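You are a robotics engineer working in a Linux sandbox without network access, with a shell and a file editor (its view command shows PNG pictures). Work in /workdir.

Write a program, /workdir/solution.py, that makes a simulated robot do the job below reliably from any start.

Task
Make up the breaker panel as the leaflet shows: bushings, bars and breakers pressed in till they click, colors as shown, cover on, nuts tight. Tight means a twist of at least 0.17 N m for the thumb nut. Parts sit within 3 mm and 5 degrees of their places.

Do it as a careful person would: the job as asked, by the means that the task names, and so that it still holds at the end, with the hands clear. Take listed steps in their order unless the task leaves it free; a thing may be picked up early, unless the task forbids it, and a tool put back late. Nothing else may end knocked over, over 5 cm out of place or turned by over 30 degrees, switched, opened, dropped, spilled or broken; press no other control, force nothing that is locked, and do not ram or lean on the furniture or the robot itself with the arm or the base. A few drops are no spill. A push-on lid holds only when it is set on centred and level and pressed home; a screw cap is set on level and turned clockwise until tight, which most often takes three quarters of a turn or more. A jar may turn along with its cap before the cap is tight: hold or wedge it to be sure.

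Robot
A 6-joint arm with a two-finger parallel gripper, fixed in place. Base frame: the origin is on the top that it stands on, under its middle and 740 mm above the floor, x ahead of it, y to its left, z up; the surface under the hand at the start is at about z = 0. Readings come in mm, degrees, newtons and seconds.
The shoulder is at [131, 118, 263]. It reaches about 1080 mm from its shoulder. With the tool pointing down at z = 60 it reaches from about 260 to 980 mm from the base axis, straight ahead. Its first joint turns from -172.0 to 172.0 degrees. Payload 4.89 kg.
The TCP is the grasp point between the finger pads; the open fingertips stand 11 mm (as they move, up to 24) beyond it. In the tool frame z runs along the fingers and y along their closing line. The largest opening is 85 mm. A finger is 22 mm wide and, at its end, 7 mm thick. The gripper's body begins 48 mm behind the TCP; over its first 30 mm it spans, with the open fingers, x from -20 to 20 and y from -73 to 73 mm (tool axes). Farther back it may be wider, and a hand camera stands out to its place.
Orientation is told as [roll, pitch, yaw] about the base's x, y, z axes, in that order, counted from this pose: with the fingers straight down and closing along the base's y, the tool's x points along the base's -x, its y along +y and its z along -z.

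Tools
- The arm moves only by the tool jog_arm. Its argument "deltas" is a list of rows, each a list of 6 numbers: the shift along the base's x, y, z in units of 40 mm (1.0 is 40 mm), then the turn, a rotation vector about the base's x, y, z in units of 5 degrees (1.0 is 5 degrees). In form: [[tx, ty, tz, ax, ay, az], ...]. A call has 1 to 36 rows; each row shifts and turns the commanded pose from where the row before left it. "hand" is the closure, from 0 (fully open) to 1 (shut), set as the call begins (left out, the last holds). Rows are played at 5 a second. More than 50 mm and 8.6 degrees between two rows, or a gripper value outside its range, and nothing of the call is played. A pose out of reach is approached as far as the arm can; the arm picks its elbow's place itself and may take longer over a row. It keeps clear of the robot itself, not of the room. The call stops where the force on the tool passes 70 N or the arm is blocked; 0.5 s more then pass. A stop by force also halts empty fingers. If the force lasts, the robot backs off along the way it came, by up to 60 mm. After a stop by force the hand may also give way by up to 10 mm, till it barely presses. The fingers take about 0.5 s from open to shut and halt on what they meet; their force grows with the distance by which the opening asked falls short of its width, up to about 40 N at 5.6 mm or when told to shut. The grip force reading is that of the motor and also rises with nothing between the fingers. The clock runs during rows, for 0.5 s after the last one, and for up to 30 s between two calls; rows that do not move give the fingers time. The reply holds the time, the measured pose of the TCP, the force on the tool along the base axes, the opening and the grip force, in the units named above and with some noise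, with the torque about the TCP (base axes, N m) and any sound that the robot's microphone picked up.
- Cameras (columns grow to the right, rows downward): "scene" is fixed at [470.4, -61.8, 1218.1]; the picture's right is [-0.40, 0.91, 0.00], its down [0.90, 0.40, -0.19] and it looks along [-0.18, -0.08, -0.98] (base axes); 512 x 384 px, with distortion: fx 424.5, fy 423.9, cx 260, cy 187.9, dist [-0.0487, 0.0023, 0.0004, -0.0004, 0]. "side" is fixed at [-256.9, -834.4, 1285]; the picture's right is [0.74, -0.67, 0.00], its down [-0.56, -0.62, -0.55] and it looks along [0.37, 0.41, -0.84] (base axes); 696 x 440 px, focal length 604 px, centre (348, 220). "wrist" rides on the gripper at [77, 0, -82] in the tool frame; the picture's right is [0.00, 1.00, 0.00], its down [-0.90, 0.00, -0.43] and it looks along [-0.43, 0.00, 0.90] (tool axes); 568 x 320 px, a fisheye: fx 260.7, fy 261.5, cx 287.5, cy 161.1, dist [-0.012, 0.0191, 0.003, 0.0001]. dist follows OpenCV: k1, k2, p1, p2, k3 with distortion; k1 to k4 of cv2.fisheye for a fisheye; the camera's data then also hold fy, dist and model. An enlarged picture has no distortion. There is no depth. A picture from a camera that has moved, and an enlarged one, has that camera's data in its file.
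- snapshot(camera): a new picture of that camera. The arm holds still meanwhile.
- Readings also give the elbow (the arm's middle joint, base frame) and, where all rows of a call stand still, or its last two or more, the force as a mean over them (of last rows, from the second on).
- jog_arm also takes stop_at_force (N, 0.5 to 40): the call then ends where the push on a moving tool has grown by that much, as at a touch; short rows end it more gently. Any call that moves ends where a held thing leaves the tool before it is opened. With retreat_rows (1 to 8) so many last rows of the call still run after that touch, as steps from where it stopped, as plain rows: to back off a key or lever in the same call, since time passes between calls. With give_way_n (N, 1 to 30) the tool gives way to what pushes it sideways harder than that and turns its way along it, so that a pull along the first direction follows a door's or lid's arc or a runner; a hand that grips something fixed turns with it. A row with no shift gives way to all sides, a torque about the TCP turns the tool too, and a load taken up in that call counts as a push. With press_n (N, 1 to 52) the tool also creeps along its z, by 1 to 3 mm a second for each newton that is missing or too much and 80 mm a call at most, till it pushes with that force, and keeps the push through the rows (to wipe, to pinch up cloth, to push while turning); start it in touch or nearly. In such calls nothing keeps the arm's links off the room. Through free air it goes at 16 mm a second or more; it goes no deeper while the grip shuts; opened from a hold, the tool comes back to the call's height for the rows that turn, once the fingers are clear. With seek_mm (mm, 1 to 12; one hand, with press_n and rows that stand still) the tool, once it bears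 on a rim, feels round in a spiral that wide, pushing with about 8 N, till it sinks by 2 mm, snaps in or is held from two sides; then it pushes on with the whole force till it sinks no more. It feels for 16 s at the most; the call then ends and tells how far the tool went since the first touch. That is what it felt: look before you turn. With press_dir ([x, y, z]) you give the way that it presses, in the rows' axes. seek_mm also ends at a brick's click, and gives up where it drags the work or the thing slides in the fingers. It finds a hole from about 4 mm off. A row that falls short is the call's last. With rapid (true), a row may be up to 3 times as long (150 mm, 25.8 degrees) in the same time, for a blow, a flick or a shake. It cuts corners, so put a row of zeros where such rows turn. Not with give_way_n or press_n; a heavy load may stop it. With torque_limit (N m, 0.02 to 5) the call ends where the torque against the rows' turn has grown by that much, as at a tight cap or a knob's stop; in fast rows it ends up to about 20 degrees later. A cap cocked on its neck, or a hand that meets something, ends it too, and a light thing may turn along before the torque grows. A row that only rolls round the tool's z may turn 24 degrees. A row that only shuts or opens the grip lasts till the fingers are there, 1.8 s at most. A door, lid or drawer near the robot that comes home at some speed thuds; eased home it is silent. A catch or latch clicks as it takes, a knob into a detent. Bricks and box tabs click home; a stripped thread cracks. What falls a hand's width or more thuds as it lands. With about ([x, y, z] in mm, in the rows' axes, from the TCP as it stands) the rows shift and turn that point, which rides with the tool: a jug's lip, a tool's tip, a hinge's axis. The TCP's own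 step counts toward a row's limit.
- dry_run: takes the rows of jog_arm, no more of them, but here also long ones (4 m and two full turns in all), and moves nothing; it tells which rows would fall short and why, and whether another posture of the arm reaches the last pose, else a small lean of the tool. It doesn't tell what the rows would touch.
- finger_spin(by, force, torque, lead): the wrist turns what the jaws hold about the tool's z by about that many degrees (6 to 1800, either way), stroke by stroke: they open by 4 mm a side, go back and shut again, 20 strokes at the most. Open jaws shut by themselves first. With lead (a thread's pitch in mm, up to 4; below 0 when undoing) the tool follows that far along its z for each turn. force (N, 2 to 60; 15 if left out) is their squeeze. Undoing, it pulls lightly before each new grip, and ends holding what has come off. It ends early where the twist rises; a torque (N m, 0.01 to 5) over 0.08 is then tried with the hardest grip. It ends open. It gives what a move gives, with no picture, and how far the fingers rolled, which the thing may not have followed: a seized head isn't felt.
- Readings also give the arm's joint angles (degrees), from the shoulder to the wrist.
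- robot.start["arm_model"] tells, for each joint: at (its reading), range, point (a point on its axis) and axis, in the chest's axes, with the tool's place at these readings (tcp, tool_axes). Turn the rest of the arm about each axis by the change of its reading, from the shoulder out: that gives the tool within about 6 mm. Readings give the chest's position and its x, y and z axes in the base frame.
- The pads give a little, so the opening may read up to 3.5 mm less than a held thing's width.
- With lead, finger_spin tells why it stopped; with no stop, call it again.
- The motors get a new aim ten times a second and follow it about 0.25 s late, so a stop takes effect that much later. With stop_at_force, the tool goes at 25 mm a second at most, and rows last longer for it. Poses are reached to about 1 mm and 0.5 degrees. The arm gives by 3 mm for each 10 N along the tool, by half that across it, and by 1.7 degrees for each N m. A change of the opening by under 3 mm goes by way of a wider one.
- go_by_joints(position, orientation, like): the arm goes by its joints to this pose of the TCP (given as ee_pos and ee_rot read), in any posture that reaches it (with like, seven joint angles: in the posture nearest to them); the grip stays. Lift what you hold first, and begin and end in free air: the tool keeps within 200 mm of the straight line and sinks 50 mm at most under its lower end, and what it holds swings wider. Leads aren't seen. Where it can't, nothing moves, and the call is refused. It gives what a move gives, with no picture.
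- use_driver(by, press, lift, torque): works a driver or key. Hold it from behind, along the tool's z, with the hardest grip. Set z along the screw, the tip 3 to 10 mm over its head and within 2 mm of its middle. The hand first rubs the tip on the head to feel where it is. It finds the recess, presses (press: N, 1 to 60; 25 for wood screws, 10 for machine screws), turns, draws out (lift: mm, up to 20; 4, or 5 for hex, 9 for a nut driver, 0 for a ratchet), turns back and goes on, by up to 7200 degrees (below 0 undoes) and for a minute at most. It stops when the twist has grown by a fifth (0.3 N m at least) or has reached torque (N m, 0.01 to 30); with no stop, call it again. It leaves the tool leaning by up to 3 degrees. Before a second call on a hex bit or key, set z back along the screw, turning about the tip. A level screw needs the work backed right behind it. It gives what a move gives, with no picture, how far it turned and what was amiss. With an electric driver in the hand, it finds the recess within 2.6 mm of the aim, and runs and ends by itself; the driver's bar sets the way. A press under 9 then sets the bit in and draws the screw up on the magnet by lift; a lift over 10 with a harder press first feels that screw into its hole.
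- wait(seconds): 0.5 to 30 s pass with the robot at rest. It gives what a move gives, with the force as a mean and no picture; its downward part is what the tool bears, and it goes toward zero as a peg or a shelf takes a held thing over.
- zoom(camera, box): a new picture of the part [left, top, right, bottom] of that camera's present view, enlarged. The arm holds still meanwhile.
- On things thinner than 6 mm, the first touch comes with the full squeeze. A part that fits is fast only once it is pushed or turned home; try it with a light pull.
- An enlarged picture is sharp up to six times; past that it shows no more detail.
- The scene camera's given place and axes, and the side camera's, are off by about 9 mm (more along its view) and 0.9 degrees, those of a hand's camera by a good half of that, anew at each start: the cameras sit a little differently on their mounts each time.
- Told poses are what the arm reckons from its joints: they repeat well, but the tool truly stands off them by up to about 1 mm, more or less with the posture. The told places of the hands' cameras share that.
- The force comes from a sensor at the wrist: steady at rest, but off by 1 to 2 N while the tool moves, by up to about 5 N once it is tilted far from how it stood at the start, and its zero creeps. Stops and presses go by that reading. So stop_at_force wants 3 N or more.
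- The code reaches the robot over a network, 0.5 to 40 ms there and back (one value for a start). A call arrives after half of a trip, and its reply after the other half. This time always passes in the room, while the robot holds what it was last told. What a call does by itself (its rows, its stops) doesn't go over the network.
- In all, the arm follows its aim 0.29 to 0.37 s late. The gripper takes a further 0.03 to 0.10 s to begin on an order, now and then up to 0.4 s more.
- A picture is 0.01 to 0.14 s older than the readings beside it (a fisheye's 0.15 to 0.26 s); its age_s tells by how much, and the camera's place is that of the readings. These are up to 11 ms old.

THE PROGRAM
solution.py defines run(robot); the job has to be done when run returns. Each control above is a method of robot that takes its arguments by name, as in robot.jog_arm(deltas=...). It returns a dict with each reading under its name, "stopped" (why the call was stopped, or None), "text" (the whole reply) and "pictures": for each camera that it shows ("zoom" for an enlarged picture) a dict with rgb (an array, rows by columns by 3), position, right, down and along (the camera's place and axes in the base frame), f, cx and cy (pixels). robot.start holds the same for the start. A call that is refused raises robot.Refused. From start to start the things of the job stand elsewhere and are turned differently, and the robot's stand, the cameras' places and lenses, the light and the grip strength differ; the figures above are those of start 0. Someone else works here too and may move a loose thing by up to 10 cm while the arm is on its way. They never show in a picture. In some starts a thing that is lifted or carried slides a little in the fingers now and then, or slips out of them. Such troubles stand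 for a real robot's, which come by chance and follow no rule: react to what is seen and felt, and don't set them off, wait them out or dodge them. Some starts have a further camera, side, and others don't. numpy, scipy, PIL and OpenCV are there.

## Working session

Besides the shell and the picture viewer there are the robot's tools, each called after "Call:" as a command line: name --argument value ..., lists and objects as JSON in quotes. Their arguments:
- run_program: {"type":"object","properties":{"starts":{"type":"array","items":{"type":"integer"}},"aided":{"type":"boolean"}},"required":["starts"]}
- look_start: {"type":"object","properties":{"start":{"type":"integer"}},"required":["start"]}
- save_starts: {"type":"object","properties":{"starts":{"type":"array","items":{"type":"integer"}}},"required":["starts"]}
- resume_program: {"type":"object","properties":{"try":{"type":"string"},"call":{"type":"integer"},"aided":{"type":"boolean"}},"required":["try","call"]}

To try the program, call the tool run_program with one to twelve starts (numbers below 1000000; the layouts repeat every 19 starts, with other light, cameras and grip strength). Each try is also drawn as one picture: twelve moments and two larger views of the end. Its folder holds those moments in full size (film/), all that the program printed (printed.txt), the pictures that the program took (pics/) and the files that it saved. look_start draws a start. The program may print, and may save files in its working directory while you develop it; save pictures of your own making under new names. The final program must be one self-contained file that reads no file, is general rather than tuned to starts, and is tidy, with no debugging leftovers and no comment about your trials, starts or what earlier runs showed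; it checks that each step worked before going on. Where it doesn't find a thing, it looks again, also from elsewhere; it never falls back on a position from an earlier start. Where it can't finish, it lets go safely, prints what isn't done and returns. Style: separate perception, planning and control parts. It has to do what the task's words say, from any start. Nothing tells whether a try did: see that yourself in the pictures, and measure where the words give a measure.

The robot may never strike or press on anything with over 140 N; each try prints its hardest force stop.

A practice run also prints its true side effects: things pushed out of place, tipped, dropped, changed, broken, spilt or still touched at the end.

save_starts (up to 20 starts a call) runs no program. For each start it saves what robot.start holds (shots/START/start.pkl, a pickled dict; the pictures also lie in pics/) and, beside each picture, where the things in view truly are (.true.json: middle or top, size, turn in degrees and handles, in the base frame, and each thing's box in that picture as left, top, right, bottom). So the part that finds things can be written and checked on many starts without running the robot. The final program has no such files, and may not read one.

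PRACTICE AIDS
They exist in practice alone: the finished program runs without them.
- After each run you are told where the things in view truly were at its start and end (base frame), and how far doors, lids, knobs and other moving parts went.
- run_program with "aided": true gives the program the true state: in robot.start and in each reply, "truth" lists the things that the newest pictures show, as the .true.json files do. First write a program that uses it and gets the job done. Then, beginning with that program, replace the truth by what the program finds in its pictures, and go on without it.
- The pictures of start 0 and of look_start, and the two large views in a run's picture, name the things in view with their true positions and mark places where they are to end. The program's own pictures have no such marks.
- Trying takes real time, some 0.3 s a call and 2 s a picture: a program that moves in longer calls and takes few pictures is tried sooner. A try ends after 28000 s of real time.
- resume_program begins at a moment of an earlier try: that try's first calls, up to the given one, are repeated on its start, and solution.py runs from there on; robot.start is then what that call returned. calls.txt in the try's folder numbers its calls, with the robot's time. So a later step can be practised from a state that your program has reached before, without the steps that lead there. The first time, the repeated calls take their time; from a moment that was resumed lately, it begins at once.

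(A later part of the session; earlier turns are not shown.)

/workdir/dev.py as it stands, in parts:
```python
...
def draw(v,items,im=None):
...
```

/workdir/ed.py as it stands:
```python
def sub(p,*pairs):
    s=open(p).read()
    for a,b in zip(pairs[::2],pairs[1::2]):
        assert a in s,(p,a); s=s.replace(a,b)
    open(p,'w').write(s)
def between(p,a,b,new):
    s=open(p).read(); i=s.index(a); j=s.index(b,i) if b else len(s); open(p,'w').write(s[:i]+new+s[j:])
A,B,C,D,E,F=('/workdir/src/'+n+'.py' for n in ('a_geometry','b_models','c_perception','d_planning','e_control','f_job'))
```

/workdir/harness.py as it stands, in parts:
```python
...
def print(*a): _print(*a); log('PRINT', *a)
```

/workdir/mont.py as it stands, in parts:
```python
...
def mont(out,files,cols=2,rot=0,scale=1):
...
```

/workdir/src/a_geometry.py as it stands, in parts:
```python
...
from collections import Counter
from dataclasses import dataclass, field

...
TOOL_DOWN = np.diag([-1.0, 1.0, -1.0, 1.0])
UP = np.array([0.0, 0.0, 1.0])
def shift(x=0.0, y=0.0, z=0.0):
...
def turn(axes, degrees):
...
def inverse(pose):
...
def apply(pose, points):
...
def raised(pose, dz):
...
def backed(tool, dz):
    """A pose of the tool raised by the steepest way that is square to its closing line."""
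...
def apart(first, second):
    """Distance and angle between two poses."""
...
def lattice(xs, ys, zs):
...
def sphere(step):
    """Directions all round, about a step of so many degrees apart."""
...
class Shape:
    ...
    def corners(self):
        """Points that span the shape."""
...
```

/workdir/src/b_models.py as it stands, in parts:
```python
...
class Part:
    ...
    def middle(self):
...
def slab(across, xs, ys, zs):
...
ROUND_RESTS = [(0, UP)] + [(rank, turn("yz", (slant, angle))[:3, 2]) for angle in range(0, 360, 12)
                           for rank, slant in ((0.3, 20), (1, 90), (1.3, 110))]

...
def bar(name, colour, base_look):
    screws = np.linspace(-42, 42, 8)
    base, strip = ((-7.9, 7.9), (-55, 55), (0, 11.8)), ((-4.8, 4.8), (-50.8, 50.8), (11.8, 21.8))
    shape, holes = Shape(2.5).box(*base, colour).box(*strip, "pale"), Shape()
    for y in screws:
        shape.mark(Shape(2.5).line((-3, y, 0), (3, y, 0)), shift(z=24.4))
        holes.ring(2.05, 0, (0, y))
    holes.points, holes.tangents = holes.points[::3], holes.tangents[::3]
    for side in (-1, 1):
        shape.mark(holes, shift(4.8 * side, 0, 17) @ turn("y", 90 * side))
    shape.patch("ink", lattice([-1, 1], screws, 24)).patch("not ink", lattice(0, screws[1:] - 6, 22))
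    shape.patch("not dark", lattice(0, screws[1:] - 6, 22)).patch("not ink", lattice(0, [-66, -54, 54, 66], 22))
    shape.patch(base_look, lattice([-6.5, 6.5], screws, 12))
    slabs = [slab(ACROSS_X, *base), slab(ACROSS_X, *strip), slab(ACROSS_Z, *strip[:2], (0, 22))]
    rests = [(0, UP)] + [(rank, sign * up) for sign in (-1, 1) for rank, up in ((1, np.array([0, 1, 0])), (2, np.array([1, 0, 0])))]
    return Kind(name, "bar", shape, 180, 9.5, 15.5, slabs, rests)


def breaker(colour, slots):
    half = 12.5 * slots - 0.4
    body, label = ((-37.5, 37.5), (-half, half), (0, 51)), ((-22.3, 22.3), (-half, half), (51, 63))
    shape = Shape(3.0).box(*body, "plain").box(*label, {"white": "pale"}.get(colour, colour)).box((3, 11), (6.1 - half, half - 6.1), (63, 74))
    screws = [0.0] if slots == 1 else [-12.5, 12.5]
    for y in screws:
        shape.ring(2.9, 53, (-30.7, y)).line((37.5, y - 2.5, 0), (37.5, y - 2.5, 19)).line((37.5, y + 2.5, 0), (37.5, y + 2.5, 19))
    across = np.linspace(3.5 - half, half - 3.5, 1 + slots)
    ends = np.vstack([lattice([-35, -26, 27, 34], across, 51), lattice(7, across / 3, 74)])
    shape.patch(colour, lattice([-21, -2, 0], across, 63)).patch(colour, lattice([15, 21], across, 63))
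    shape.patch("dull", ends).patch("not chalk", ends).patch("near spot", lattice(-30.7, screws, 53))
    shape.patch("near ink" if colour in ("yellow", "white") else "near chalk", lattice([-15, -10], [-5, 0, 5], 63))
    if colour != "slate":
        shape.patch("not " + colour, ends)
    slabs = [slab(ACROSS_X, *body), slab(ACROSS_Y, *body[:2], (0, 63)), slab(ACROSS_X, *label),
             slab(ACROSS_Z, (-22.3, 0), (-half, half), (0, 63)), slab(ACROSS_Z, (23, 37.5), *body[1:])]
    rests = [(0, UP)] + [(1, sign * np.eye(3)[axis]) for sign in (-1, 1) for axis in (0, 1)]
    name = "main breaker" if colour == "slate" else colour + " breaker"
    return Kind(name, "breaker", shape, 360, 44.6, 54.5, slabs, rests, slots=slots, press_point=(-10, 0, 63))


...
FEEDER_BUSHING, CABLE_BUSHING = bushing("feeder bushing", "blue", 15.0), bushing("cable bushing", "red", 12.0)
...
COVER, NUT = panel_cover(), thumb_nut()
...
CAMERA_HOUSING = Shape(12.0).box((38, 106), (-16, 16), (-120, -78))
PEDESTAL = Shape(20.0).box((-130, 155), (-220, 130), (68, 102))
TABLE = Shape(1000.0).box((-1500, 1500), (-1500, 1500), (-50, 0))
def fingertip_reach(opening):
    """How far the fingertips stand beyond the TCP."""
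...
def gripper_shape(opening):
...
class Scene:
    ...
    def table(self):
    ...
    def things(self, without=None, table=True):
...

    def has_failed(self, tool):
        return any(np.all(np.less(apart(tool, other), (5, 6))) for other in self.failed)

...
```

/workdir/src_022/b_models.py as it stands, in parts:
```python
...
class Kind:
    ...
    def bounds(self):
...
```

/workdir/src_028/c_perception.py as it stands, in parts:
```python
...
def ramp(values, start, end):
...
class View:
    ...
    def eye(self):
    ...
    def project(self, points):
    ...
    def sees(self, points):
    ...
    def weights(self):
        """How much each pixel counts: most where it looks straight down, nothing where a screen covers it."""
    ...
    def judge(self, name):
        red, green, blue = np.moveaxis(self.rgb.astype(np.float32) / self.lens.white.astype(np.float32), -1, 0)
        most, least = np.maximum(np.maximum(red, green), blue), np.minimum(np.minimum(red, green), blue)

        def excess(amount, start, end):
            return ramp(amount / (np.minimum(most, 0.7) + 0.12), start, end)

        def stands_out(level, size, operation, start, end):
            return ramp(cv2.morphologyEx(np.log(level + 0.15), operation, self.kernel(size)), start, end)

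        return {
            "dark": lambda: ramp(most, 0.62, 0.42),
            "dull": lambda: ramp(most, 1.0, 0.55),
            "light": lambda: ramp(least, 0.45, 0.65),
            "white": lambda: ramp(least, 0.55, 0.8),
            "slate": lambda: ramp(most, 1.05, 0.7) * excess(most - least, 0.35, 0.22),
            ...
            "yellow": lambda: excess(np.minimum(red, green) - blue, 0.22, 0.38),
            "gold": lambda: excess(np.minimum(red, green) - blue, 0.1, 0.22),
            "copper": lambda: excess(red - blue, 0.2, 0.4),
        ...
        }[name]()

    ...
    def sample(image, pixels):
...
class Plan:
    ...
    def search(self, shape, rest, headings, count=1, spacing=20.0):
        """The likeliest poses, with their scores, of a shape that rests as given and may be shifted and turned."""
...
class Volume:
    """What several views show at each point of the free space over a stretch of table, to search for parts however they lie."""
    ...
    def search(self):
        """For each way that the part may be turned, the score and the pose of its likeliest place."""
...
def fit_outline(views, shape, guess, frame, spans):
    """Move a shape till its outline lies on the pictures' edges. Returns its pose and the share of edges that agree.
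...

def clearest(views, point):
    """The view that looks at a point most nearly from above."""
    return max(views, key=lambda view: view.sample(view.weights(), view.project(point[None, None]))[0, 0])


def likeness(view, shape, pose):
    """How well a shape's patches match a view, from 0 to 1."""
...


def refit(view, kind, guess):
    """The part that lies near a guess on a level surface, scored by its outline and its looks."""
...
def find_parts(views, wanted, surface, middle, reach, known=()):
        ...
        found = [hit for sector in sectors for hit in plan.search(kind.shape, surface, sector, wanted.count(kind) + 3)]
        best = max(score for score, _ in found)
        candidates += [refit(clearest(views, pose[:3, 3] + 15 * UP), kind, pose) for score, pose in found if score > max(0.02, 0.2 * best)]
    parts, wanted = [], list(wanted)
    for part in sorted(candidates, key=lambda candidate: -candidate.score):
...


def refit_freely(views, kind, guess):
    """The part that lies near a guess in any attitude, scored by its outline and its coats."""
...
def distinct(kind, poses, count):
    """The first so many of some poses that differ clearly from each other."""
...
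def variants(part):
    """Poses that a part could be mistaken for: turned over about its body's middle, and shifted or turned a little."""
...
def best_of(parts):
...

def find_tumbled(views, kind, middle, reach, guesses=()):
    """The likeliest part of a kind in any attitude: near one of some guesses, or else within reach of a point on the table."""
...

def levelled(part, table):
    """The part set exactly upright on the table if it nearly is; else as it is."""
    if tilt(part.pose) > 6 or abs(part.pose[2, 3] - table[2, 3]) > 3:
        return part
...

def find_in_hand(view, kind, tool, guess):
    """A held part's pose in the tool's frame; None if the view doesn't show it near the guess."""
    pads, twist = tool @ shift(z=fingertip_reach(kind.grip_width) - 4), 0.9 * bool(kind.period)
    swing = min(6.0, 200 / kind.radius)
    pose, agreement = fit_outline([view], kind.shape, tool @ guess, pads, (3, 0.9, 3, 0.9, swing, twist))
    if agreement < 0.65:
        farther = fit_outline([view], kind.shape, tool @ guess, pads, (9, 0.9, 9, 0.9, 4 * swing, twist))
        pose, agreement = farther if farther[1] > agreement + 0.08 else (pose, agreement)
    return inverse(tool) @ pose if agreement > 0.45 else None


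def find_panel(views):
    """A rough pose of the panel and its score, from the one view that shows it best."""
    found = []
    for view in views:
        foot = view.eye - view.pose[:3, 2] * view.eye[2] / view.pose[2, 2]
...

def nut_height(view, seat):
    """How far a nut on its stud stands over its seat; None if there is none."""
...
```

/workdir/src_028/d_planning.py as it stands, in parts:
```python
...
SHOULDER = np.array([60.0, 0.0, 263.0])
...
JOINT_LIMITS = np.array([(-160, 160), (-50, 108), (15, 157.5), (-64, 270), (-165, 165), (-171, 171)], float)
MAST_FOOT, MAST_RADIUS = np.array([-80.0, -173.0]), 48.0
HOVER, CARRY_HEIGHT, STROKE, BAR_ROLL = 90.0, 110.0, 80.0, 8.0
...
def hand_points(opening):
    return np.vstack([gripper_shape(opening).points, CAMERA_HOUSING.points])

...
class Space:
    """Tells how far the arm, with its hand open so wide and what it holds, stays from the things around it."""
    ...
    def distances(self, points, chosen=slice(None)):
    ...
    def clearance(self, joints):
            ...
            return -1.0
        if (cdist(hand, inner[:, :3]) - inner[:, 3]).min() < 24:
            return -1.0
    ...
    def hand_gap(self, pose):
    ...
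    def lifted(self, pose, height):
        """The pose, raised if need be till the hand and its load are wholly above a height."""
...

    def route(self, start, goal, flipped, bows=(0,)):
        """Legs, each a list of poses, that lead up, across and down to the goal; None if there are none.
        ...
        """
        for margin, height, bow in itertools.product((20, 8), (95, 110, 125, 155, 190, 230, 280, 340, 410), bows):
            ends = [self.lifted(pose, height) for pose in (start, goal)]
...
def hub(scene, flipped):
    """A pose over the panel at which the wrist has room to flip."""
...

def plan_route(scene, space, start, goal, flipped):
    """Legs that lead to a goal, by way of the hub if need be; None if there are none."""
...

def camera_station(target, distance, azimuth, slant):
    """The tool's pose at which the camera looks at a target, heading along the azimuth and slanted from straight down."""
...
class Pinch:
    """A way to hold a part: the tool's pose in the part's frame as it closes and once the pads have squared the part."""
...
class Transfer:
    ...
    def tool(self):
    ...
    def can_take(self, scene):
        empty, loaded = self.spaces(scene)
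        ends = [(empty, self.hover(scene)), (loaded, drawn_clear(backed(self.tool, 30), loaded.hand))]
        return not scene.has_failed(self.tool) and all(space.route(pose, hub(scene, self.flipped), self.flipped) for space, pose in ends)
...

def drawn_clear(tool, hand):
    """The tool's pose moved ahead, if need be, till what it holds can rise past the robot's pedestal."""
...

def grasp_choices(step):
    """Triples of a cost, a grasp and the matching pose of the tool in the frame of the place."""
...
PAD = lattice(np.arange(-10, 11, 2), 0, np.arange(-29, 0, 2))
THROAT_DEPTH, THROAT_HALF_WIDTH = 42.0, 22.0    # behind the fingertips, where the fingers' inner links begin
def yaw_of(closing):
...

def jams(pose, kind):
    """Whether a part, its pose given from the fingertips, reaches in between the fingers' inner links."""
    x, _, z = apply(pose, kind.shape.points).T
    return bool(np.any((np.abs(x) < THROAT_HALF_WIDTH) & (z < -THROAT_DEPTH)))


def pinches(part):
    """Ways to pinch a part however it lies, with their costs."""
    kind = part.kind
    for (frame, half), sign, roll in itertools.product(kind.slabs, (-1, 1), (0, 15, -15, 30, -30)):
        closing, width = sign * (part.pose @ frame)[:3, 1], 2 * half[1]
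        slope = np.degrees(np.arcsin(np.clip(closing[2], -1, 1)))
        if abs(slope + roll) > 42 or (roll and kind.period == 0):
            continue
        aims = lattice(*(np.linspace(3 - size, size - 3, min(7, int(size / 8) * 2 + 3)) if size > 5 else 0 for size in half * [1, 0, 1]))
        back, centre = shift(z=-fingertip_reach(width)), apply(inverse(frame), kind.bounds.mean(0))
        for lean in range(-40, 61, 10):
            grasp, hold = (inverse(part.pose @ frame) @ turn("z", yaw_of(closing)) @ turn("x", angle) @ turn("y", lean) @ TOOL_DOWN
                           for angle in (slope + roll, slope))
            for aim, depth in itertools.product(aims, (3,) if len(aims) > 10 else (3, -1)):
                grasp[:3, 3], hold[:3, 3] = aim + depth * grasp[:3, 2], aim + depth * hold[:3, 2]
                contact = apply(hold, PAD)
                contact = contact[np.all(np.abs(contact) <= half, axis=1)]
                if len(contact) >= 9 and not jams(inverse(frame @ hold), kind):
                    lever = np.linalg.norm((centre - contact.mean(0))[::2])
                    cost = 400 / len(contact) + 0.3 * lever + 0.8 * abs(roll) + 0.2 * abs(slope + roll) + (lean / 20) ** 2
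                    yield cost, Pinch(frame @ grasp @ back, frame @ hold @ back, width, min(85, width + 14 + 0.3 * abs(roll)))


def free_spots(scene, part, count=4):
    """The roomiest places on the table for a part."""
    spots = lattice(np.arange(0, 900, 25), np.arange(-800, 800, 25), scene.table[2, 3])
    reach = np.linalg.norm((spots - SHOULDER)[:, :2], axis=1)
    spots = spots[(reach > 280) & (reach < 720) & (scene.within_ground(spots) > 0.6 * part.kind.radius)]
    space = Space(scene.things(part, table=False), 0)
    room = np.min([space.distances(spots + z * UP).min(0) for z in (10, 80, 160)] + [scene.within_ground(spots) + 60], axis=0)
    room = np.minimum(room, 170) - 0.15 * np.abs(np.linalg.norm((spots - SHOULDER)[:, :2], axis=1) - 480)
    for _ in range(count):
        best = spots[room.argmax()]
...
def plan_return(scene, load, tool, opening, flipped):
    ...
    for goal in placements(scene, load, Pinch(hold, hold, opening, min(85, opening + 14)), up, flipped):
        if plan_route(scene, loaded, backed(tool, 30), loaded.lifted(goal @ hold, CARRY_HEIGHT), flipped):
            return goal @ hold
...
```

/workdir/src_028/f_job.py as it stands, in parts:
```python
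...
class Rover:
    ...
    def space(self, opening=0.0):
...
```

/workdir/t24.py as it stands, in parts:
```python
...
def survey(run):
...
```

View /workdir/o.png

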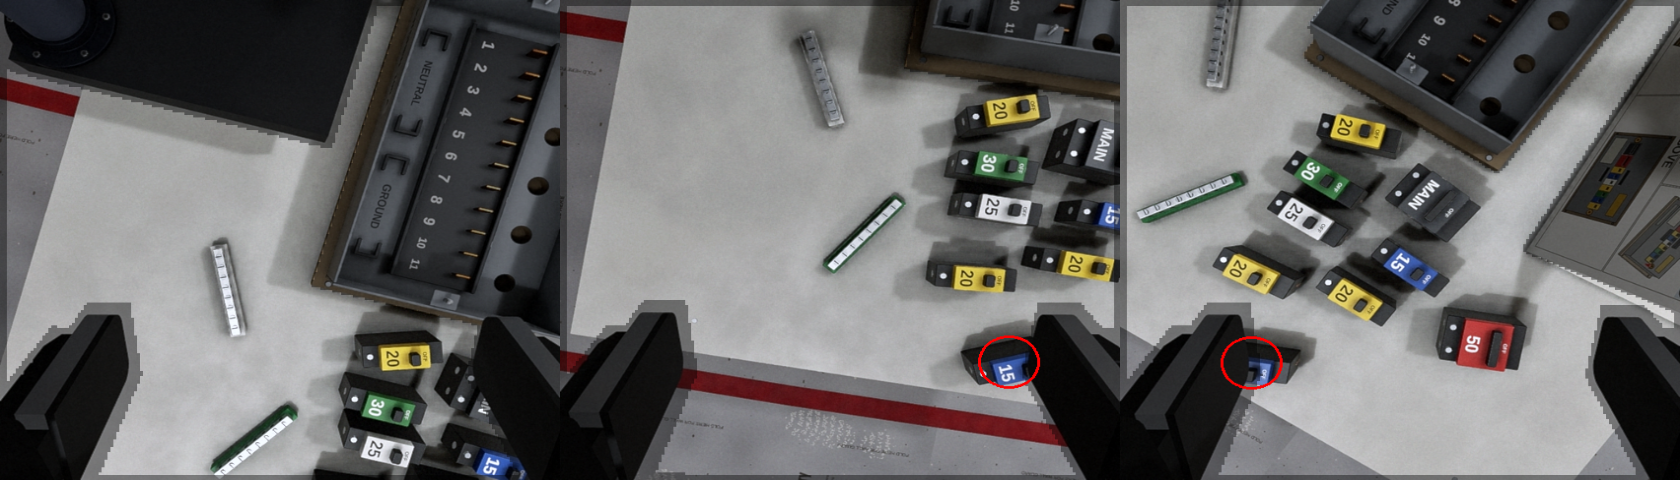

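```bash
cd /workdir && export OMP_NUM_THREADS=1 OPENBLAS_NUM_THREADS=1; python - <<'EOF'
from ed import *
sub(C,'''"gold": lambda: excess(np.minimum(red, green) - blue, 0.1, 0.22),''','''"gold": lambda: np.maximum(excess(np.minimum(red, green) - blue, 0.1, 0.22), ramp(self.rgb[..., :2].min(2), 240.0, 252.0)),''')
between(C,'def find_in_hand','def find_panel','''def find_in_hand(view, kind, tool, guess):
    """A held part's pose in the tool's frame; None if the view doesn't show it near the guess.

    A bar looks much the same when it is shifted along itself, so at first it is only taken to have slid downward.
    """
    pads = tool @ shift(z=fingertip_reach(kind.grip_width) - 4) @ turn("y", np.degrees(np.arctan2(-tool[2, 0], -tool[2, 2])))
    swing, twist = min(6.0, 200 / kind.radius), 0.9 * bool(kind.period)
    pose, agreement = fit_outline([view], kind.shape, tool @ guess, pads, (3 * (kind.family != "bar"), 0.9, 3, 0.9, swing, twist))
    if agreement < 0.65:
        farther = fit_outline([view], kind.shape, tool @ guess, pads, (9, 0.9, 9, 0.9, 4 * swing, twist))
        pose, agreement = farther if farther[1] > agreement + 0.08 else (pose, agreement)
    return inverse(tool) @ pose if agreement > 0.45 else None


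''')
between(C,'def nut_height',None,'''def find_nut(views, seat):
    """How far a nut on its stud stands from its seat, along the base axes; None if there is none."""
    guess = raised(seat, 3)
    pose, agreement = fit_outline(views, NUT.shape, guess, guess, (3, 3, 6, 0, 0, 0))
    return pose[:3, 3] - seat[:3, 3] if agreement > 0.55 else None
''')
EOF
time python t24.py
```

```text
028_start39 19 [] [] ['neutral bar 0.54', 'ground bar 0.65']
028_start40 19 [] [] ['cover 0.71', 'yellow breaker 0.76']
028_start41 19 [] [] ['cable bushing 0.63', 'main breaker 0.73']
028_start42 18 ['cable bushing'] [] ['neutral bar 0.57', 'main breaker 0.65']
028_start43 18 ['blue breaker'] [] ['neutral bar 0.66', 'cable bushing 0.67']
028_start44 19 [] [] ['cable bushing 0.61', 'neutral bar 0.66']
028_start45 19 [] [] ['neutral bar 0.68', 'cover 0.70']
028_start46 19 [] [] ['cable bushing 0.61', 'neutral bar 0.68']
028_start47 19 [] [] ['cable bushing 0.63', 'ground bar 0.66']
028_start48 18 ['blue breaker'] [] ['ground bar 0.56', 'main breaker 0.69']
028_start49 19 [] [] ['neutral bar 0.51', 'cable bushing 0.68']
028_start50 19 [] [] ['cable bushing 0.77', 'cable bushing 0.79']
real	1m6.948s
user	2m10.030s
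sys	0m1.165s
```

```bash
cd /workdir && export OMP_NUM_THREADS=1 OPENBLAS_NUM_THREADS=1; grep -E "FIND_(PARTS|TUMBLED)" runs/028_start48/log.txt | grep -E "blue.* s 0\.[6-9]" | head -1 | cut -c1-150;  python - <<'EOF'
from t24 import *
ims=[]
sc,steps,vs=survey('028_start42'); P=np.array([424.7,17.8,10]); print([(p.kind.name,p.middle.round()) for p in sc.loose if p.kind.family=='bushing'])
for v in vs[3:]:
    im=draw(v,[]); u=v.project(P); cv2.circle(im,(int(u[0]),int(u[1])),20,(255,0,0),1); ims.append(cv2.resize(im,(560,480)))
    print(round(refit(v,CABLE_BUSHING,shift(*P[:2],sc.table[2,3])).score,2))
ims=[ims[i] for i in (0,2,3)]
sc,steps,vs=survey('028_start48'); ims+=[cv2.resize(draw(v,[(p.kind.shape,p.pose) for p in sc.loose]),(560,480)) for v in vs[1:3]+vs[4:5]]
mont('o.png',ims,3)
EOF
```

```text
   FIND_PARTS ['blue breaker [ 329.  -671.4   37.8] up [0. 0. 1.] h -25 s 0.83'] 0.6s
[('feeder bushing', array([501., 289.,  12.])), ('cable bushing', array([433., 172.,  12.])), ('cable bushing', array([511., 191.,  12.])), ('cable bushing', array([448., 103.,  12.]))]
0.52
0.0
0.57
0.49
0.29
```

View /workdir/o.png

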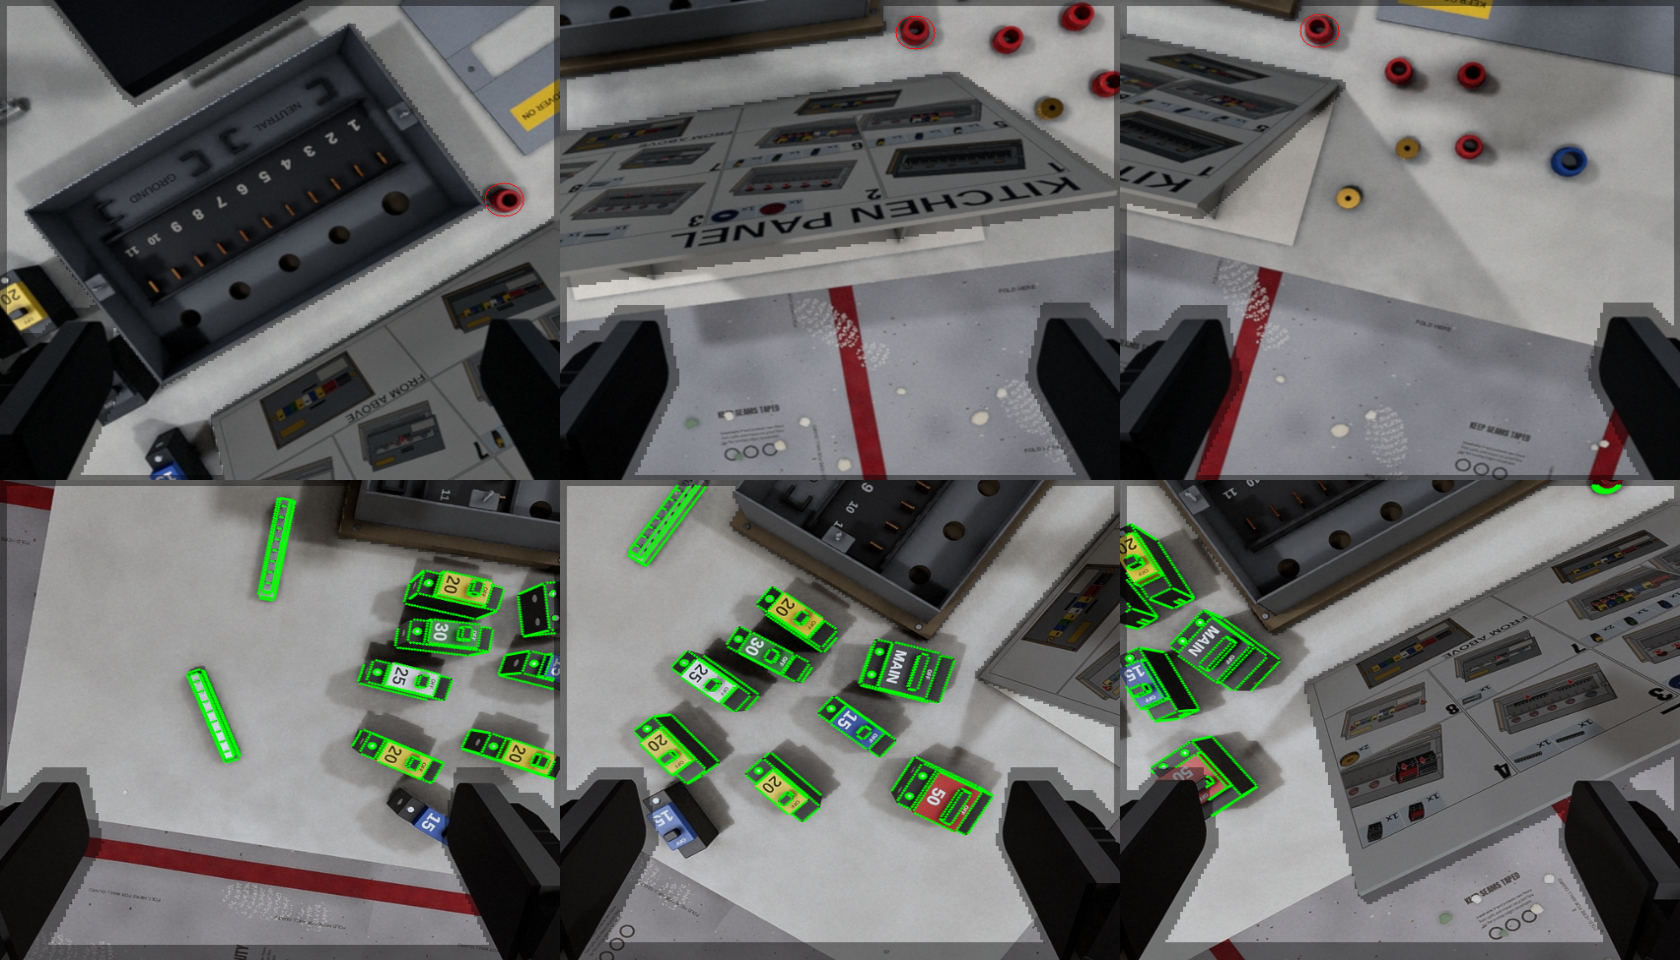

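```bash
cd /workdir && grep -E "FIND_(PARTS|TUMBLED)|PLAN_|PRINT|STEP" runs/028_start44/log.txt | cut -c1-190 | sed -n 8,45p; grep -E "cover" runs/028_start48/log.txt | cut -c1-170 | head
```

```text
PRINT neutral bar in its seat: the fingers missed the neutral bar
   FIND_PARTS ['neutral bar [  86.9 -338.4   11.1] up [0. 0. 1.] h 170 s 0.64'] 1.0s
   FIND_TUMBLED (150.0, array([ 109., -387.,    1.]), 'neutral bar [  85.1 -337.2   14.6] up [0.13 0.01 0.99] h 169 s 0.63') 10.8s
   FIND_TUMBLED (36, array([  85., -337.,    1.]), 'neutral bar [  86.9 -337.6   10. ] up [0.02 0.   1.  ] h 170 s 0.76') 8.0s
PRINT neutral bar in its seat: the neutral bar slipped out of the fingers
   FIND_PARTS [] 0.7s
   FIND_TUMBLED (150.0, array([ 207., -182.,    1.]), 'neutral bar [ 137.4 -259.5   11.2] up [-0.93 -0.    0.37] h 177 s 0.67') 14.8s
   FIND_TUMBLED (36, array([ 137., -259.,    1.]), 'neutral bar [ 138.6 -259.6    8.4] up [-0.98 -0.01  0.2 ] h 175 s 0.62') 15.3s
   PLAN_RELOCATION ('neutral bar [ 138.6 -259.6    8.4] up [-0.98 -0.01  0.2 ] h 175 s 0.62', None) 1.8s
   PLAN_DRAG ('[ 136.76 -267.62   40.07] [  0.  -20.   76.9]', array([-34.47, -28.93,   0.  ])) 0.1s
   FIND_PARTS [] 0.8s
   FIND_TUMBLED (150.0, array([ 104., -288.,    1.]), 'neutral bar [ 136.  -268.6    7. ] up [-0.9  -0.   -0.44] h -2 s 0.61') 12.8s
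   FIND_TUMBLED (36, array([ 136., -269.,    1.]), 'neutral bar [ 132.6 -268.5    7.5] up [1.   0.   0.06] h -5 s 0.64') 25.2s
   PLAN_RELOCATION ('neutral bar [ 132.6 -268.5    7.5] up [1.   0.   0.06] h -5 s 0.64', None) 1.6s
   PLAN_DRAG ('[ 130.46 -276.54   38.54] [  0.  -20.   75.1]', array([-34.47, -28.93,   0.  ])) 0.1s
   FIND_PARTS [] 0.9s
   FIND_TUMBLED (150.0, array([  98., -297.,    1.]), 'neutral bar [ 138.9 -268.9    7.2] up [ 0.06 -0.01 -1.  ] h -2 s 0.58') 14.2s
   FIND_TUMBLED (36, array([ 139., -269.,    1.]), 'neutral bar [ 133.2 -268.6    7.7] up [ 1.   -0.01  0.01] h 56 s 0.61') 22.5s
   PLAN_RELOCATION ('neutral bar [ 133.2 -268.6    7.7] up [ 1.   -0.01  0.01] h 56 s 0.61', None) 2.1s
   PLAN_DRAG ('[ 131.07 -276.6    38.96] [   0.    20.  -104.8]', array([-34.47, -28.93,   0.  ])) 0.1s
PRINT searching: no station to look from
PRINT searching: no station to look from
PRINT searching: no station to look from
PRINT searching: no station to look from
PRINT searching: no station to look from
PRINT searching: no station to look from
PRINT searching: no station to look from
PRINT searching: no station to look from
PRINT searching: no station to look from
PRINT searching: no station to look from
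PRINT searching: no station to look from
PRINT searching: no station to look from
PRINT searching: no station to look from
PRINT searching: no station to look from
PRINT searching: no station to look from
PRINT searching: no station to look from
PRINT searching: no station to look from
PRINT searching: no station to look from
   FIND_PARTS ['cover [275.9 202.   11.6] up [0. 0. 1.] h -4 s 0.60'] 1.1s
   FIND_TUMBLED (150.0, array([200., 300.,   1.]), 'cover [275.7 200.5  11.6] up [-0.01 -0.    1.  ] h -4 s 0.68') 19.4s
STEP 16 cover on the studs
   INSPECT cover [275.8 201.   11.6] up [0. 0. 1.] h -4 s 0.68 0.3s
   FIND_IN_HAND ('cover', [-0.0, -0.3, 0.6, 0.6, 0.2, -0.4]) 0.2s
   FIND_IN_HAND ('cover', [0.3, 0.1, 1.2, -0.7, -0.5, 0.4]) 0.2s
870 jog settle<lower<slip_over_studs<fit_cover {deltas: 1} t1935 [334.3, -191.0, 136.1] [-0.8, 0.8, -89.7] F [0.3, 0.5, -4.1] M [-0.08, -0.1, 0.01] w 12.9 
871 jog settle<lower<slip_over_studs<fit_cover {deltas: 1} t1936 [333.6, -189.8, 136.7] [-0.5, 0.8, -89.2] F [0.4, 0.5, -3.9] M [-0.09, -0.1, -0.01] w 12.9 
872 jog settle<lower<slip_over_studs<fit_cover {deltas: 1} t1937 [334.6, -191.2, 136.7] [-0.5, 0.8, -89.2] F [0.2, 0.9, -3.7] M [-0.14, -0.13, 0.0] w 12.9 
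873 jog settle<lower<slip_over_studs<fit_cover {deltas: 1} t1938 [333.8, -189.8, 136.1] [-0.7, 0.9, -89.7] F [0.3, 0.2, -4.0] M [-0.04, -0.11, 0.01] w 12.9 
```

```bash
cd /workdir && grep -h "REFUSED" runs/02[5-9]*/log.txt | cut -c1-200 | sed 's/^[0-9]* //' | sort | uniq -c | sort -rn | head; grep -h " go_ " runs/02[89]*/log.txt | grep -E "stopped|short|reach" | cut -c1-260 | head -5; cat e11.py | head -50; head -c 1500 runs/029_start44/printed.txt
```

```text
      1 go_by_joints REFUSED it found no way there; nothing moved
import re
def run(robot):
    arm = Arm(robot); rng = np.random.default_rng(int(re.findall(r'start(\d+)', os.getcwd())[0])); out = []
    H = lambda f: shift(339, -190, 250) @ turn('z', bearing([339, -190]) - 25 + 180 * f) @ TOOL_DOWN
    arm.move(H(False)); sp = Space([(PEDESTAL, np.eye(4))], 40)
    arm.set_opening(40)
    for f in (False, True):
        if f: arm.flip(H(True), joints_for(H(True), True))
        n = 0
        while n < 130:
            p = np.array([rng.uniform(40, 260), rng.uniform(-600, -230) if n % 4 else rng.uniform(-230, 400), rng.uniform(25, 260)])
            R = turn('z', bearing(p) + 180 * f + rng.uniform(-110, 110)) @ turn('x', rng.normal() * 10) @ turn('y', rng.uniform(-35, 50)) @ TOOL_DOWN
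            a = rng.uniform(120, 230); d = 4 * np.array([np.cos(np.radians(a)), np.sin(np.radians(a)), 0])
            g = [sp.gap(shift(*(p + k * d)) @ R, f) for k in (0, 6, 24)]
            if not (g[0] > 3 and g[1] > 0 and g[2] <= 0) or joints_for(shift(*(p + 30 * d)) @ R, f) is None: continue
            T = shift(*p) @ R; legs = sp.route(arm.pose, T, f)
            if legs is None: continue
            across = legs[1]; ps = [arm.pose, across[len(across) // 3], across[2 * len(across) // 3], across[-1], T] + [shift(*(k * d)) @ T for k in range(1, 33)]
            r = robot.dry_run(deltas=[(difference(x, y) / ROW_UNITS).tolist() for x, y in zip(ps, ps[1:])])
            out.append((f, ps[1:], r.get('would fall short'), r['text'])); n += 1
    pickle.dump(out, open('probe.pkl', 'wb')); print(out[0][2:], len(out))
    print(robot.dry_run(deltas=[[0, 0, 1, 0, 0, 0]]))
("row 18, 19, 20, 21, 22, 23, 24, 25, 26, 27, 28, 29, 30, 31, 32, 33, 34, 35, 36 (row 18: the arm would meet the robot's body; short by 4.0 mm and 0.0 degrees; no clear posture reaches the last pose from here; it does with the tool turned by [-9.0, -10.0, 6.0] degrees about the base axes)", "would fall short: row 18, 19, 20, 21, 22, 23, 24, 25, 26, 27, 28, 29, 30, 31, 32, 33, 34, 35, 36 (row 18: the arm would meet the robot's body; short by 4.0 mm and 0.0 degrees; no clear posture reaches the last pose from here; it does with the tool turned by [-9.0, -10.0, 6.0] degrees about the base axes)") 260
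{'stopped': None, 'text': 'every row is in reach', 'every row is in reach': '', 'pictures': {}}
```

```bash
cd /workdir && grep -E " fin |NUT_HEIGHT|PRINT thumb|STEP 1[78]" runs/028_start47/log.txt | sed -E 's/\[[^]]*\] \[[^]]*\] F.* w / w /; s/tighten<[^ ]*//' | cut -c1-230 | head -50; grep -c " fin " runs/02[58]*/log.txt | tr '\n' ' '
```

```text
STEP 17 thumb nut on the left stud
   NUT_HEIGHT 4.6594066583697185 0.1s
   NUT_HEIGHT 1.5627491317295181 0.1s
   NUT_HEIGHT 0.302141560771787 0.1s
985 fin  {by: 75.0, lead: 1.0, torque: 0.27} t2169  w 34.7 fingers rolled: 75.0 | strokes: 2
987 fin  {by: 75.0, lead: 1.0, torque: 0.27} t2180  w 34.4 fingers rolled: 75.0 | strokes: 2
989 fin  {by: 75.0, lead: 1.0, torque: 0.27} t2199  w 34.7 fingers rolled: 75.0 | strokes: 3
991 fin  {by: 75.0, lead: 1.0, torque: 0.27} t2211  w 34.7 fingers rolled: 75.0 | strokes: 2
993 fin  {by: 75.0, lead: 1.0, torque: 0.27} t2222  w 34.7 fingers rolled: 75.0 | strokes: 2
995 fin  {by: 75.0, lead: 1.0, torque: 0.27} t2241  w 34.7 fingers rolled: 75.0 | strokes: 2
997 fin  {by: 75.0, lead: 1.0, torque: 0.22} t2251  w 34.0 fingers rolled: 75.0 | strokes: 2
999 fin  {by: 75.0, lead: 1.0, torque: 0.22} t2261  w 34.0 fingers rolled: 75.0 | strokes: 2
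1001 fin  {by: 75.0, lead: 1.0, torque: 0.22} t2273  w 34.0 fingers rolled: 75.0 | strokes: 2
PRINT thumb nut on the left stud: the nut doesn't get tight
   NUT_HEIGHT -0.0963983808587443 0.2s
1037 fin  {by: 75.0, lead: 1.0, torque: 0.27} t2358  w 34.0 fingers rolled: 75.0 | strokes: 3
1039 fin  {by: 75.0, lead: 1.0, torque: 0.27} t2370  w 34.0 fingers rolled: 75.0 | strokes: 2
1041 fin  {by: 75.0, lead: 1.0, torque: 0.27} t2381  w 34.0 fingers rolled: 75.0 | strokes: 2
1043 fin  {by: 75.0, lead: 1.0, torque: 0.27} t2398  w 34.0 fingers rolled: 75.0 | strokes: 3
1045 fin  {by: 75.0, lead: 1.0, torque: 0.27} t2413  w 34.7 fingers rolled: 0.0 | strokes: 2 | stopped: the twist at the wrist rose to the torque asked for
   NUT_HEIGHT -0.25738352555973165 0.2s
STEP 18 thumb nut on the right stud
PRINT thumb nut on the right stud: the thumb nut is no longer where it was
PRINT thumb nut on the right stud: the thumb nut is no longer where it was
   NUT_HEIGHT 4.792816994480759 0.1s
   NUT_HEIGHT 1.059474598694635 0.1s
   NUT_HEIGHT 0.6228088804518563 0.2s
   NUT_HEIGHT 0.4274561821941205 0.1s
1174 fin  {by: 75.0, lead: 1.0, torque: 0.27} t2660  w 34.7 fingers rolled: 75.0 | strokes: 2
1176 fin  {by: 75.0, lead: 1.0, torque: 0.27} t2670  w 34.4 fingers rolled: 75.0 | strokes: 2
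1178 fin  {by: 75.0, lead: 1.0, torque: 0.27} t2682  w 34.7 fingers rolled: 75.0 | strokes: 2
1180 fin  {by: 75.0, lead: 1.0, torque: 0.27} t2693  w 34.4 fingers rolled: 75.0 | strokes: 2
1182 fin  {by: 75.0, lead: 1.0, torque: 0.27} t2705  w 34.4 fingers rolled: 75.0 | strokes: 2
1184 fin  {by: 75.0, lead: 1.0, torque: 0.27} t2722  w 35.6 fingers rolled: 74.0 | strokes: 2
1186 fin  {by: 75.0, lead: 1.0, torque: 0.22} t2738  w 34.4 fingers rolled: 0.0 | strokes: 2 | stopped: the twist at the wrist rose to the torque asked for
   NUT_HEIGHT -0.06026908367968531 0.1s
runs/025_start24/log.txt:0 runs/025_start25/log.txt:0 runs/025_start26/log.txt:0 runs/025_start27/log.txt:0 runs/025_start28/log.txt:0 runs/025_start29/log.txt:0 runs/025_start30/log.txt:0 runs/025_start31/log.txt:0 runs/025_start32/log.txt:0 runs/025_start33/log.txt:0 runs/025_start34/log.txt:0 runs/025_start35/log.txt:0 runs/028_start39/log.txt:0 runs/028_start40/log.txt:0 runs/028_start41/log.txt:31 runs/028_start42/log.txt:4 runs/028_start43/log.txt:14 runs/028_start44/log.txt:0 runs/028_start45/log.txt:13 runs/028_start46/log.txt:0 runs/028_start47/log.txt:21 runs/028_start48/log.txt:9 runs/028_start49/log.txt:0 runs/028_start50/log.txt:3 
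```

```bash
cd /workdir && export OMP_NUM_THREADS=1 OPENBLAS_NUM_THREADS=1; python - <<'EOF'
from ed import *
sub(A,'from dataclasses import dataclass, field','from dataclasses import dataclass, field, replace')
# ---- models
sub(B,'''                           for rank, slant in ((0.3, 20), (1, 90), (1.3, 110))]''','''                           for rank, slant in ((0.3, 20), (1, 90), (1.3, 110))] + [(2, -UP)]''',
'''    rests = [(0, UP)] + [(rank, sign * up) for sign in (-1, 1) for rank, up in ((1, np.array([0, 1, 0])), (2, np.array([1, 0, 0])))]''',
'''    rests = [(0, UP), (2, -UP)] + [(2 - axis, sign * np.eye(3)[axis]) for sign in (-1, 1) for axis in (0, 1)]''',
'''    rests = [(0, UP)] + [(1, sign * np.eye(3)[axis]) for sign in (-1, 1) for axis in (0, 1)]''',
'''    rests = [(0, UP), (2, -UP)] + [(1, sign * np.eye(3)[axis]) for sign in (-1, 1) for axis in (0, 1)]''',
'''    def has_failed(self, tool):''','''    def plausibility(self, part):
        """Less than 1 for a part that would be sunk into the table or a fitted part, or would hang in the air."""
        points = apply(part.pose, [*part.kind.shape.points, part.kind.bounds.mean(0)])

        def gap(things):
            return min(shape.distance(apply(inverse(pose), points)).min() for shape, pose in things)

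        solid = [(TABLE, self.table)] + [(other.kind.shape, other.pose) for other in self.fitted if part.kind is not COVER]
        return np.interp(-gap(solid), [1.5, 5], [1, 0.4]) * np.interp(gap(self.things()), [4, 12], [1, 0.75])

    def has_failed(self, tool):''')
# ---- perception
between(C,'def clearest','def likeness','''def clearest(views, point):
    """The views, those first that look at a point most nearly from above."""
    return sorted(views, key=lambda view: -view.sample(view.weights(), view.project(point[None, None]))[0, 0])


''')
sub(C,'''        best = max(score for score, _ in found)
        candidates += [refit(clearest(views, pose[:3, 3] + 15 * UP), kind, pose) for score, pose in found if score > max(0.02, 0.2 * best)]
''','''        least = max(0.02, 0.2 * max(score for score, _ in found))
        candidates += [refit(view, kind, pose) for score, pose in found if score > least
                       for view in clearest(views, pose[:3, 3] + 15 * UP)[:2] if view.sees(apply(pose, kind.corners)).mean() > 0.5]
''')
between(C,'def find_tumbled','def levelled','''def find_tumbled(views, scene, kind, middle, reach, guesses):
    """The likeliest part of a kind in any attitude: near one of some guesses, or else within reach of a point."""
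    def best_near(poses):
        parts = [refit_freely(views, kind, pose) for pose in poses]
        return best_of([replace(part, score=part.score * scene.plausibility(part)) for part in parts])

    def improved(best):
        for _ in range(4):
            best, before = best_of([best, best_near(variants(best))]), best
            if best.score < before.score + 0.02:
                break
        return best

    found = [best_near(guesses)] if guesses else []
    if found and found[0].score > 0.35:
        found = [improved(found[0])]
    if not found or found[0].score < 0.68:
        hits = Volume(views, np.r_[middle[:2], scene.table[2, 3]], reach, kind).search()[:1500]
        found.append(improved(best_near(distinct(kind, [pose for _, pose in hits], 40))))
    return best_of(found)


''')
sub(C,'abs(part.pose[2, 3] - table[2, 3]) > 3:','abs(part.pose[2, 3] - table[2, 3]) > max(3.0, part.kind.radius / 25):')
# ---- planning
sub(D,'np.array([-80.0, -173.0]), 48.0','np.array([-80.0, -173.0]), 57.0','.min() < 24:','.min() < 27:',
'''    return np.vstack([gripper_shape(opening).points, CAMERA_HOUSING.points])''','''    shapes = (gripper_shape(opening), CAMERA_HOUSING)
    return np.vstack([shape.points for shape in shapes] + [shape.corners() for shape in shapes])''',
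'''    def route(self, start, goal, flipped, bows=(0,)):''','''    def route(self, start, goal, flipped, bows=(0,), heights=ROUTE_HEIGHTS):''',
'''itertools.product((20, 8), (95, 110, 125, 155, 190, 230, 280, 340, 410), bows)''','''itertools.product((20, 8), heights, bows)''',
'''WALK = ''','''ROUTE_HEIGHTS = (95, 110, 125, 155, 190, 230, 280, 340, 410)
WALK = ''')
between(D,'def plan_route(','def camera_station','''def plan_routes(scene, space, start, goal, flipped):
    """Chains of legs that lead to a goal: the direct one, a higher one, and one by way of the hub, as far as there are such."""
    for heights in (ROUTE_HEIGHTS, ROUTE_HEIGHTS[4:]):
        legs = space.route(start, goal, flipped, (0, 50, 100) if apart(start, goal)[0] > 200 else (0,), heights)
        if legs is None:
            break
        yield legs
    if scene.panel is not None:
        halves = [space.route(*ends, flipped) for ends in ((start, hub(scene, flipped)), (hub(scene, flipped), goal))]
        if all(halves):
            yield sum(halves, [])


def plan_retreats(space, start, flipped):
    """The poses near a cramped one that are reached without coming closer to anything, the roomiest first."""
    least = min(space.hand_gap(start), 3.0)
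    ways = [[shift(*distance * way) @ start for distance in (8, 20, 35, 50)] for way in sphere(30) if way[2] > -0.1]
    ends = [way[-1] for way in ways if all(space.hand_gap(pose) >= least for pose in way) and space.gap(way[-1], flipped) > 0]
    return sorted(ends, key=lambda pose: -space.gap(pose, flipped) - 0.1 * np.hypot(*(pose[:3, 3] - SHOULDER)[:2]))


''')
sub(D,'drawn_clear(backed(self.tool, 30), loaded.hand)','drawn_clear(loaded, backed(self.tool, 30))',
'if plan_route(scene, loaded, backed(tool, 30), loaded.lifted(goal @ hold, CARRY_HEIGHT), flipped):','if any(plan_routes(scene, loaded, backed(tool, 30), loaded.lifted(goal @ hold, CARRY_HEIGHT), flipped)):')
between(D,'def drawn_clear','def grasp_choices','''def drawn_clear(space, tool):
    """The tool's pose moved sideways, if need be, till what it holds can rise past the robot's pedestal."""
    pedestal = Space([(PEDESTAL, np.eye(4))], 0)
    for distance, angle in itertools.product((0, 20, 40, 60, 90), (0, -90, 90)):
        moved = shift(*distance * turn("z", angle)[:3, 0]) @ tool
        rises = all(pedestal.distances(apply(raised(moved, dz), space.hand)).min() > 10 for dz in (20, 45, 70))
        if rises and (distance == 0 or space.hand_gap(moved) > 3):
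            return moved
    return tool


''')
between(D,'def jams','def free_spots','''def jams(pose, kind):
    """Whether a part, its pose given from the fingertips, reaches in between the fingers' inner links."""
    x, _, z = apply(pose, kind.shape.points).T
    return bool(np.any((np.abs(x) < THROAT_HALF_WIDTH) & (z < -THROAT_DEPTH)))


def covered(pads, half):
    """The points of a pad, its pose given in a slab's frame, that face the slab."""
    points = apply(pads, PAD)
    return points[np.all(np.abs(points[:, ::2]) <= half[::2], axis=1)]


def pinches(part, rolls):
    """Ways to pinch a part however it lies, with their costs. The closing line may be rolled out of square with its faces."""
    kind = part.kind
    for (frame, half), sign, roll in itertools.product(kind.slabs, (-1, 1), rolls):
        closing, width = sign * (part.pose @ frame)[:3, 1], 2 * half[1]
        slope = np.degrees(np.arcsin(np.clip(closing[2], -1, 1)))
        if abs(slope + roll) > 42 or (roll and kind.period == 0):
            continue
        aims = lattice(*(np.linspace(3 - size, size - 3, min(7, int(size / 8) * 2 + 3)) if size > 6 else 0 for size in half * [1, 0, 1]))
        back, centre = shift(z=-fingertip_reach(width)), apply(inverse(frame), kind.bounds.mean(0))
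        for lean in range(-40, 61, 10):
            grasp, hold = (inverse(part.pose @ frame) @ turn("z", yaw_of(closing)) @ turn("x", angle) @ turn("y", lean) @ TOOL_DOWN
                           for angle in (slope + roll, slope))
            for aim, depth in itertools.product(aims, (3,) if len(aims) > 25 else (3, 1, -1)):
                grasp[:3, 3], hold[:3, 3] = aim + depth * grasp[:3, 2], aim + depth * hold[:3, 2]
                contact = covered(hold, half)
                if len(contact) < 9 or jams(inverse(frame @ hold), kind):
                    continue
                if roll and min(len(covered(shift(y=side * half[1]) @ grasp @ shift(z=side * half[1] * grasp[1, 2] * 0), half)) for side in (-1, 1)) < 5:
                    continue
                lever = np.linalg.norm((centre - contact.mean(0))[::2])
                cost = 400 / len(contact) + 0.3 * lever + 0.8 * abs(roll) + 0.2 * abs(slope + roll) + (lean / 20) ** 2
                yield cost, Pinch(frame @ grasp @ back, frame @ hold @ back, width, min(85, width + 14 + 0.3 * abs(roll)))


''')
EOF
```

```text
(no output)
```

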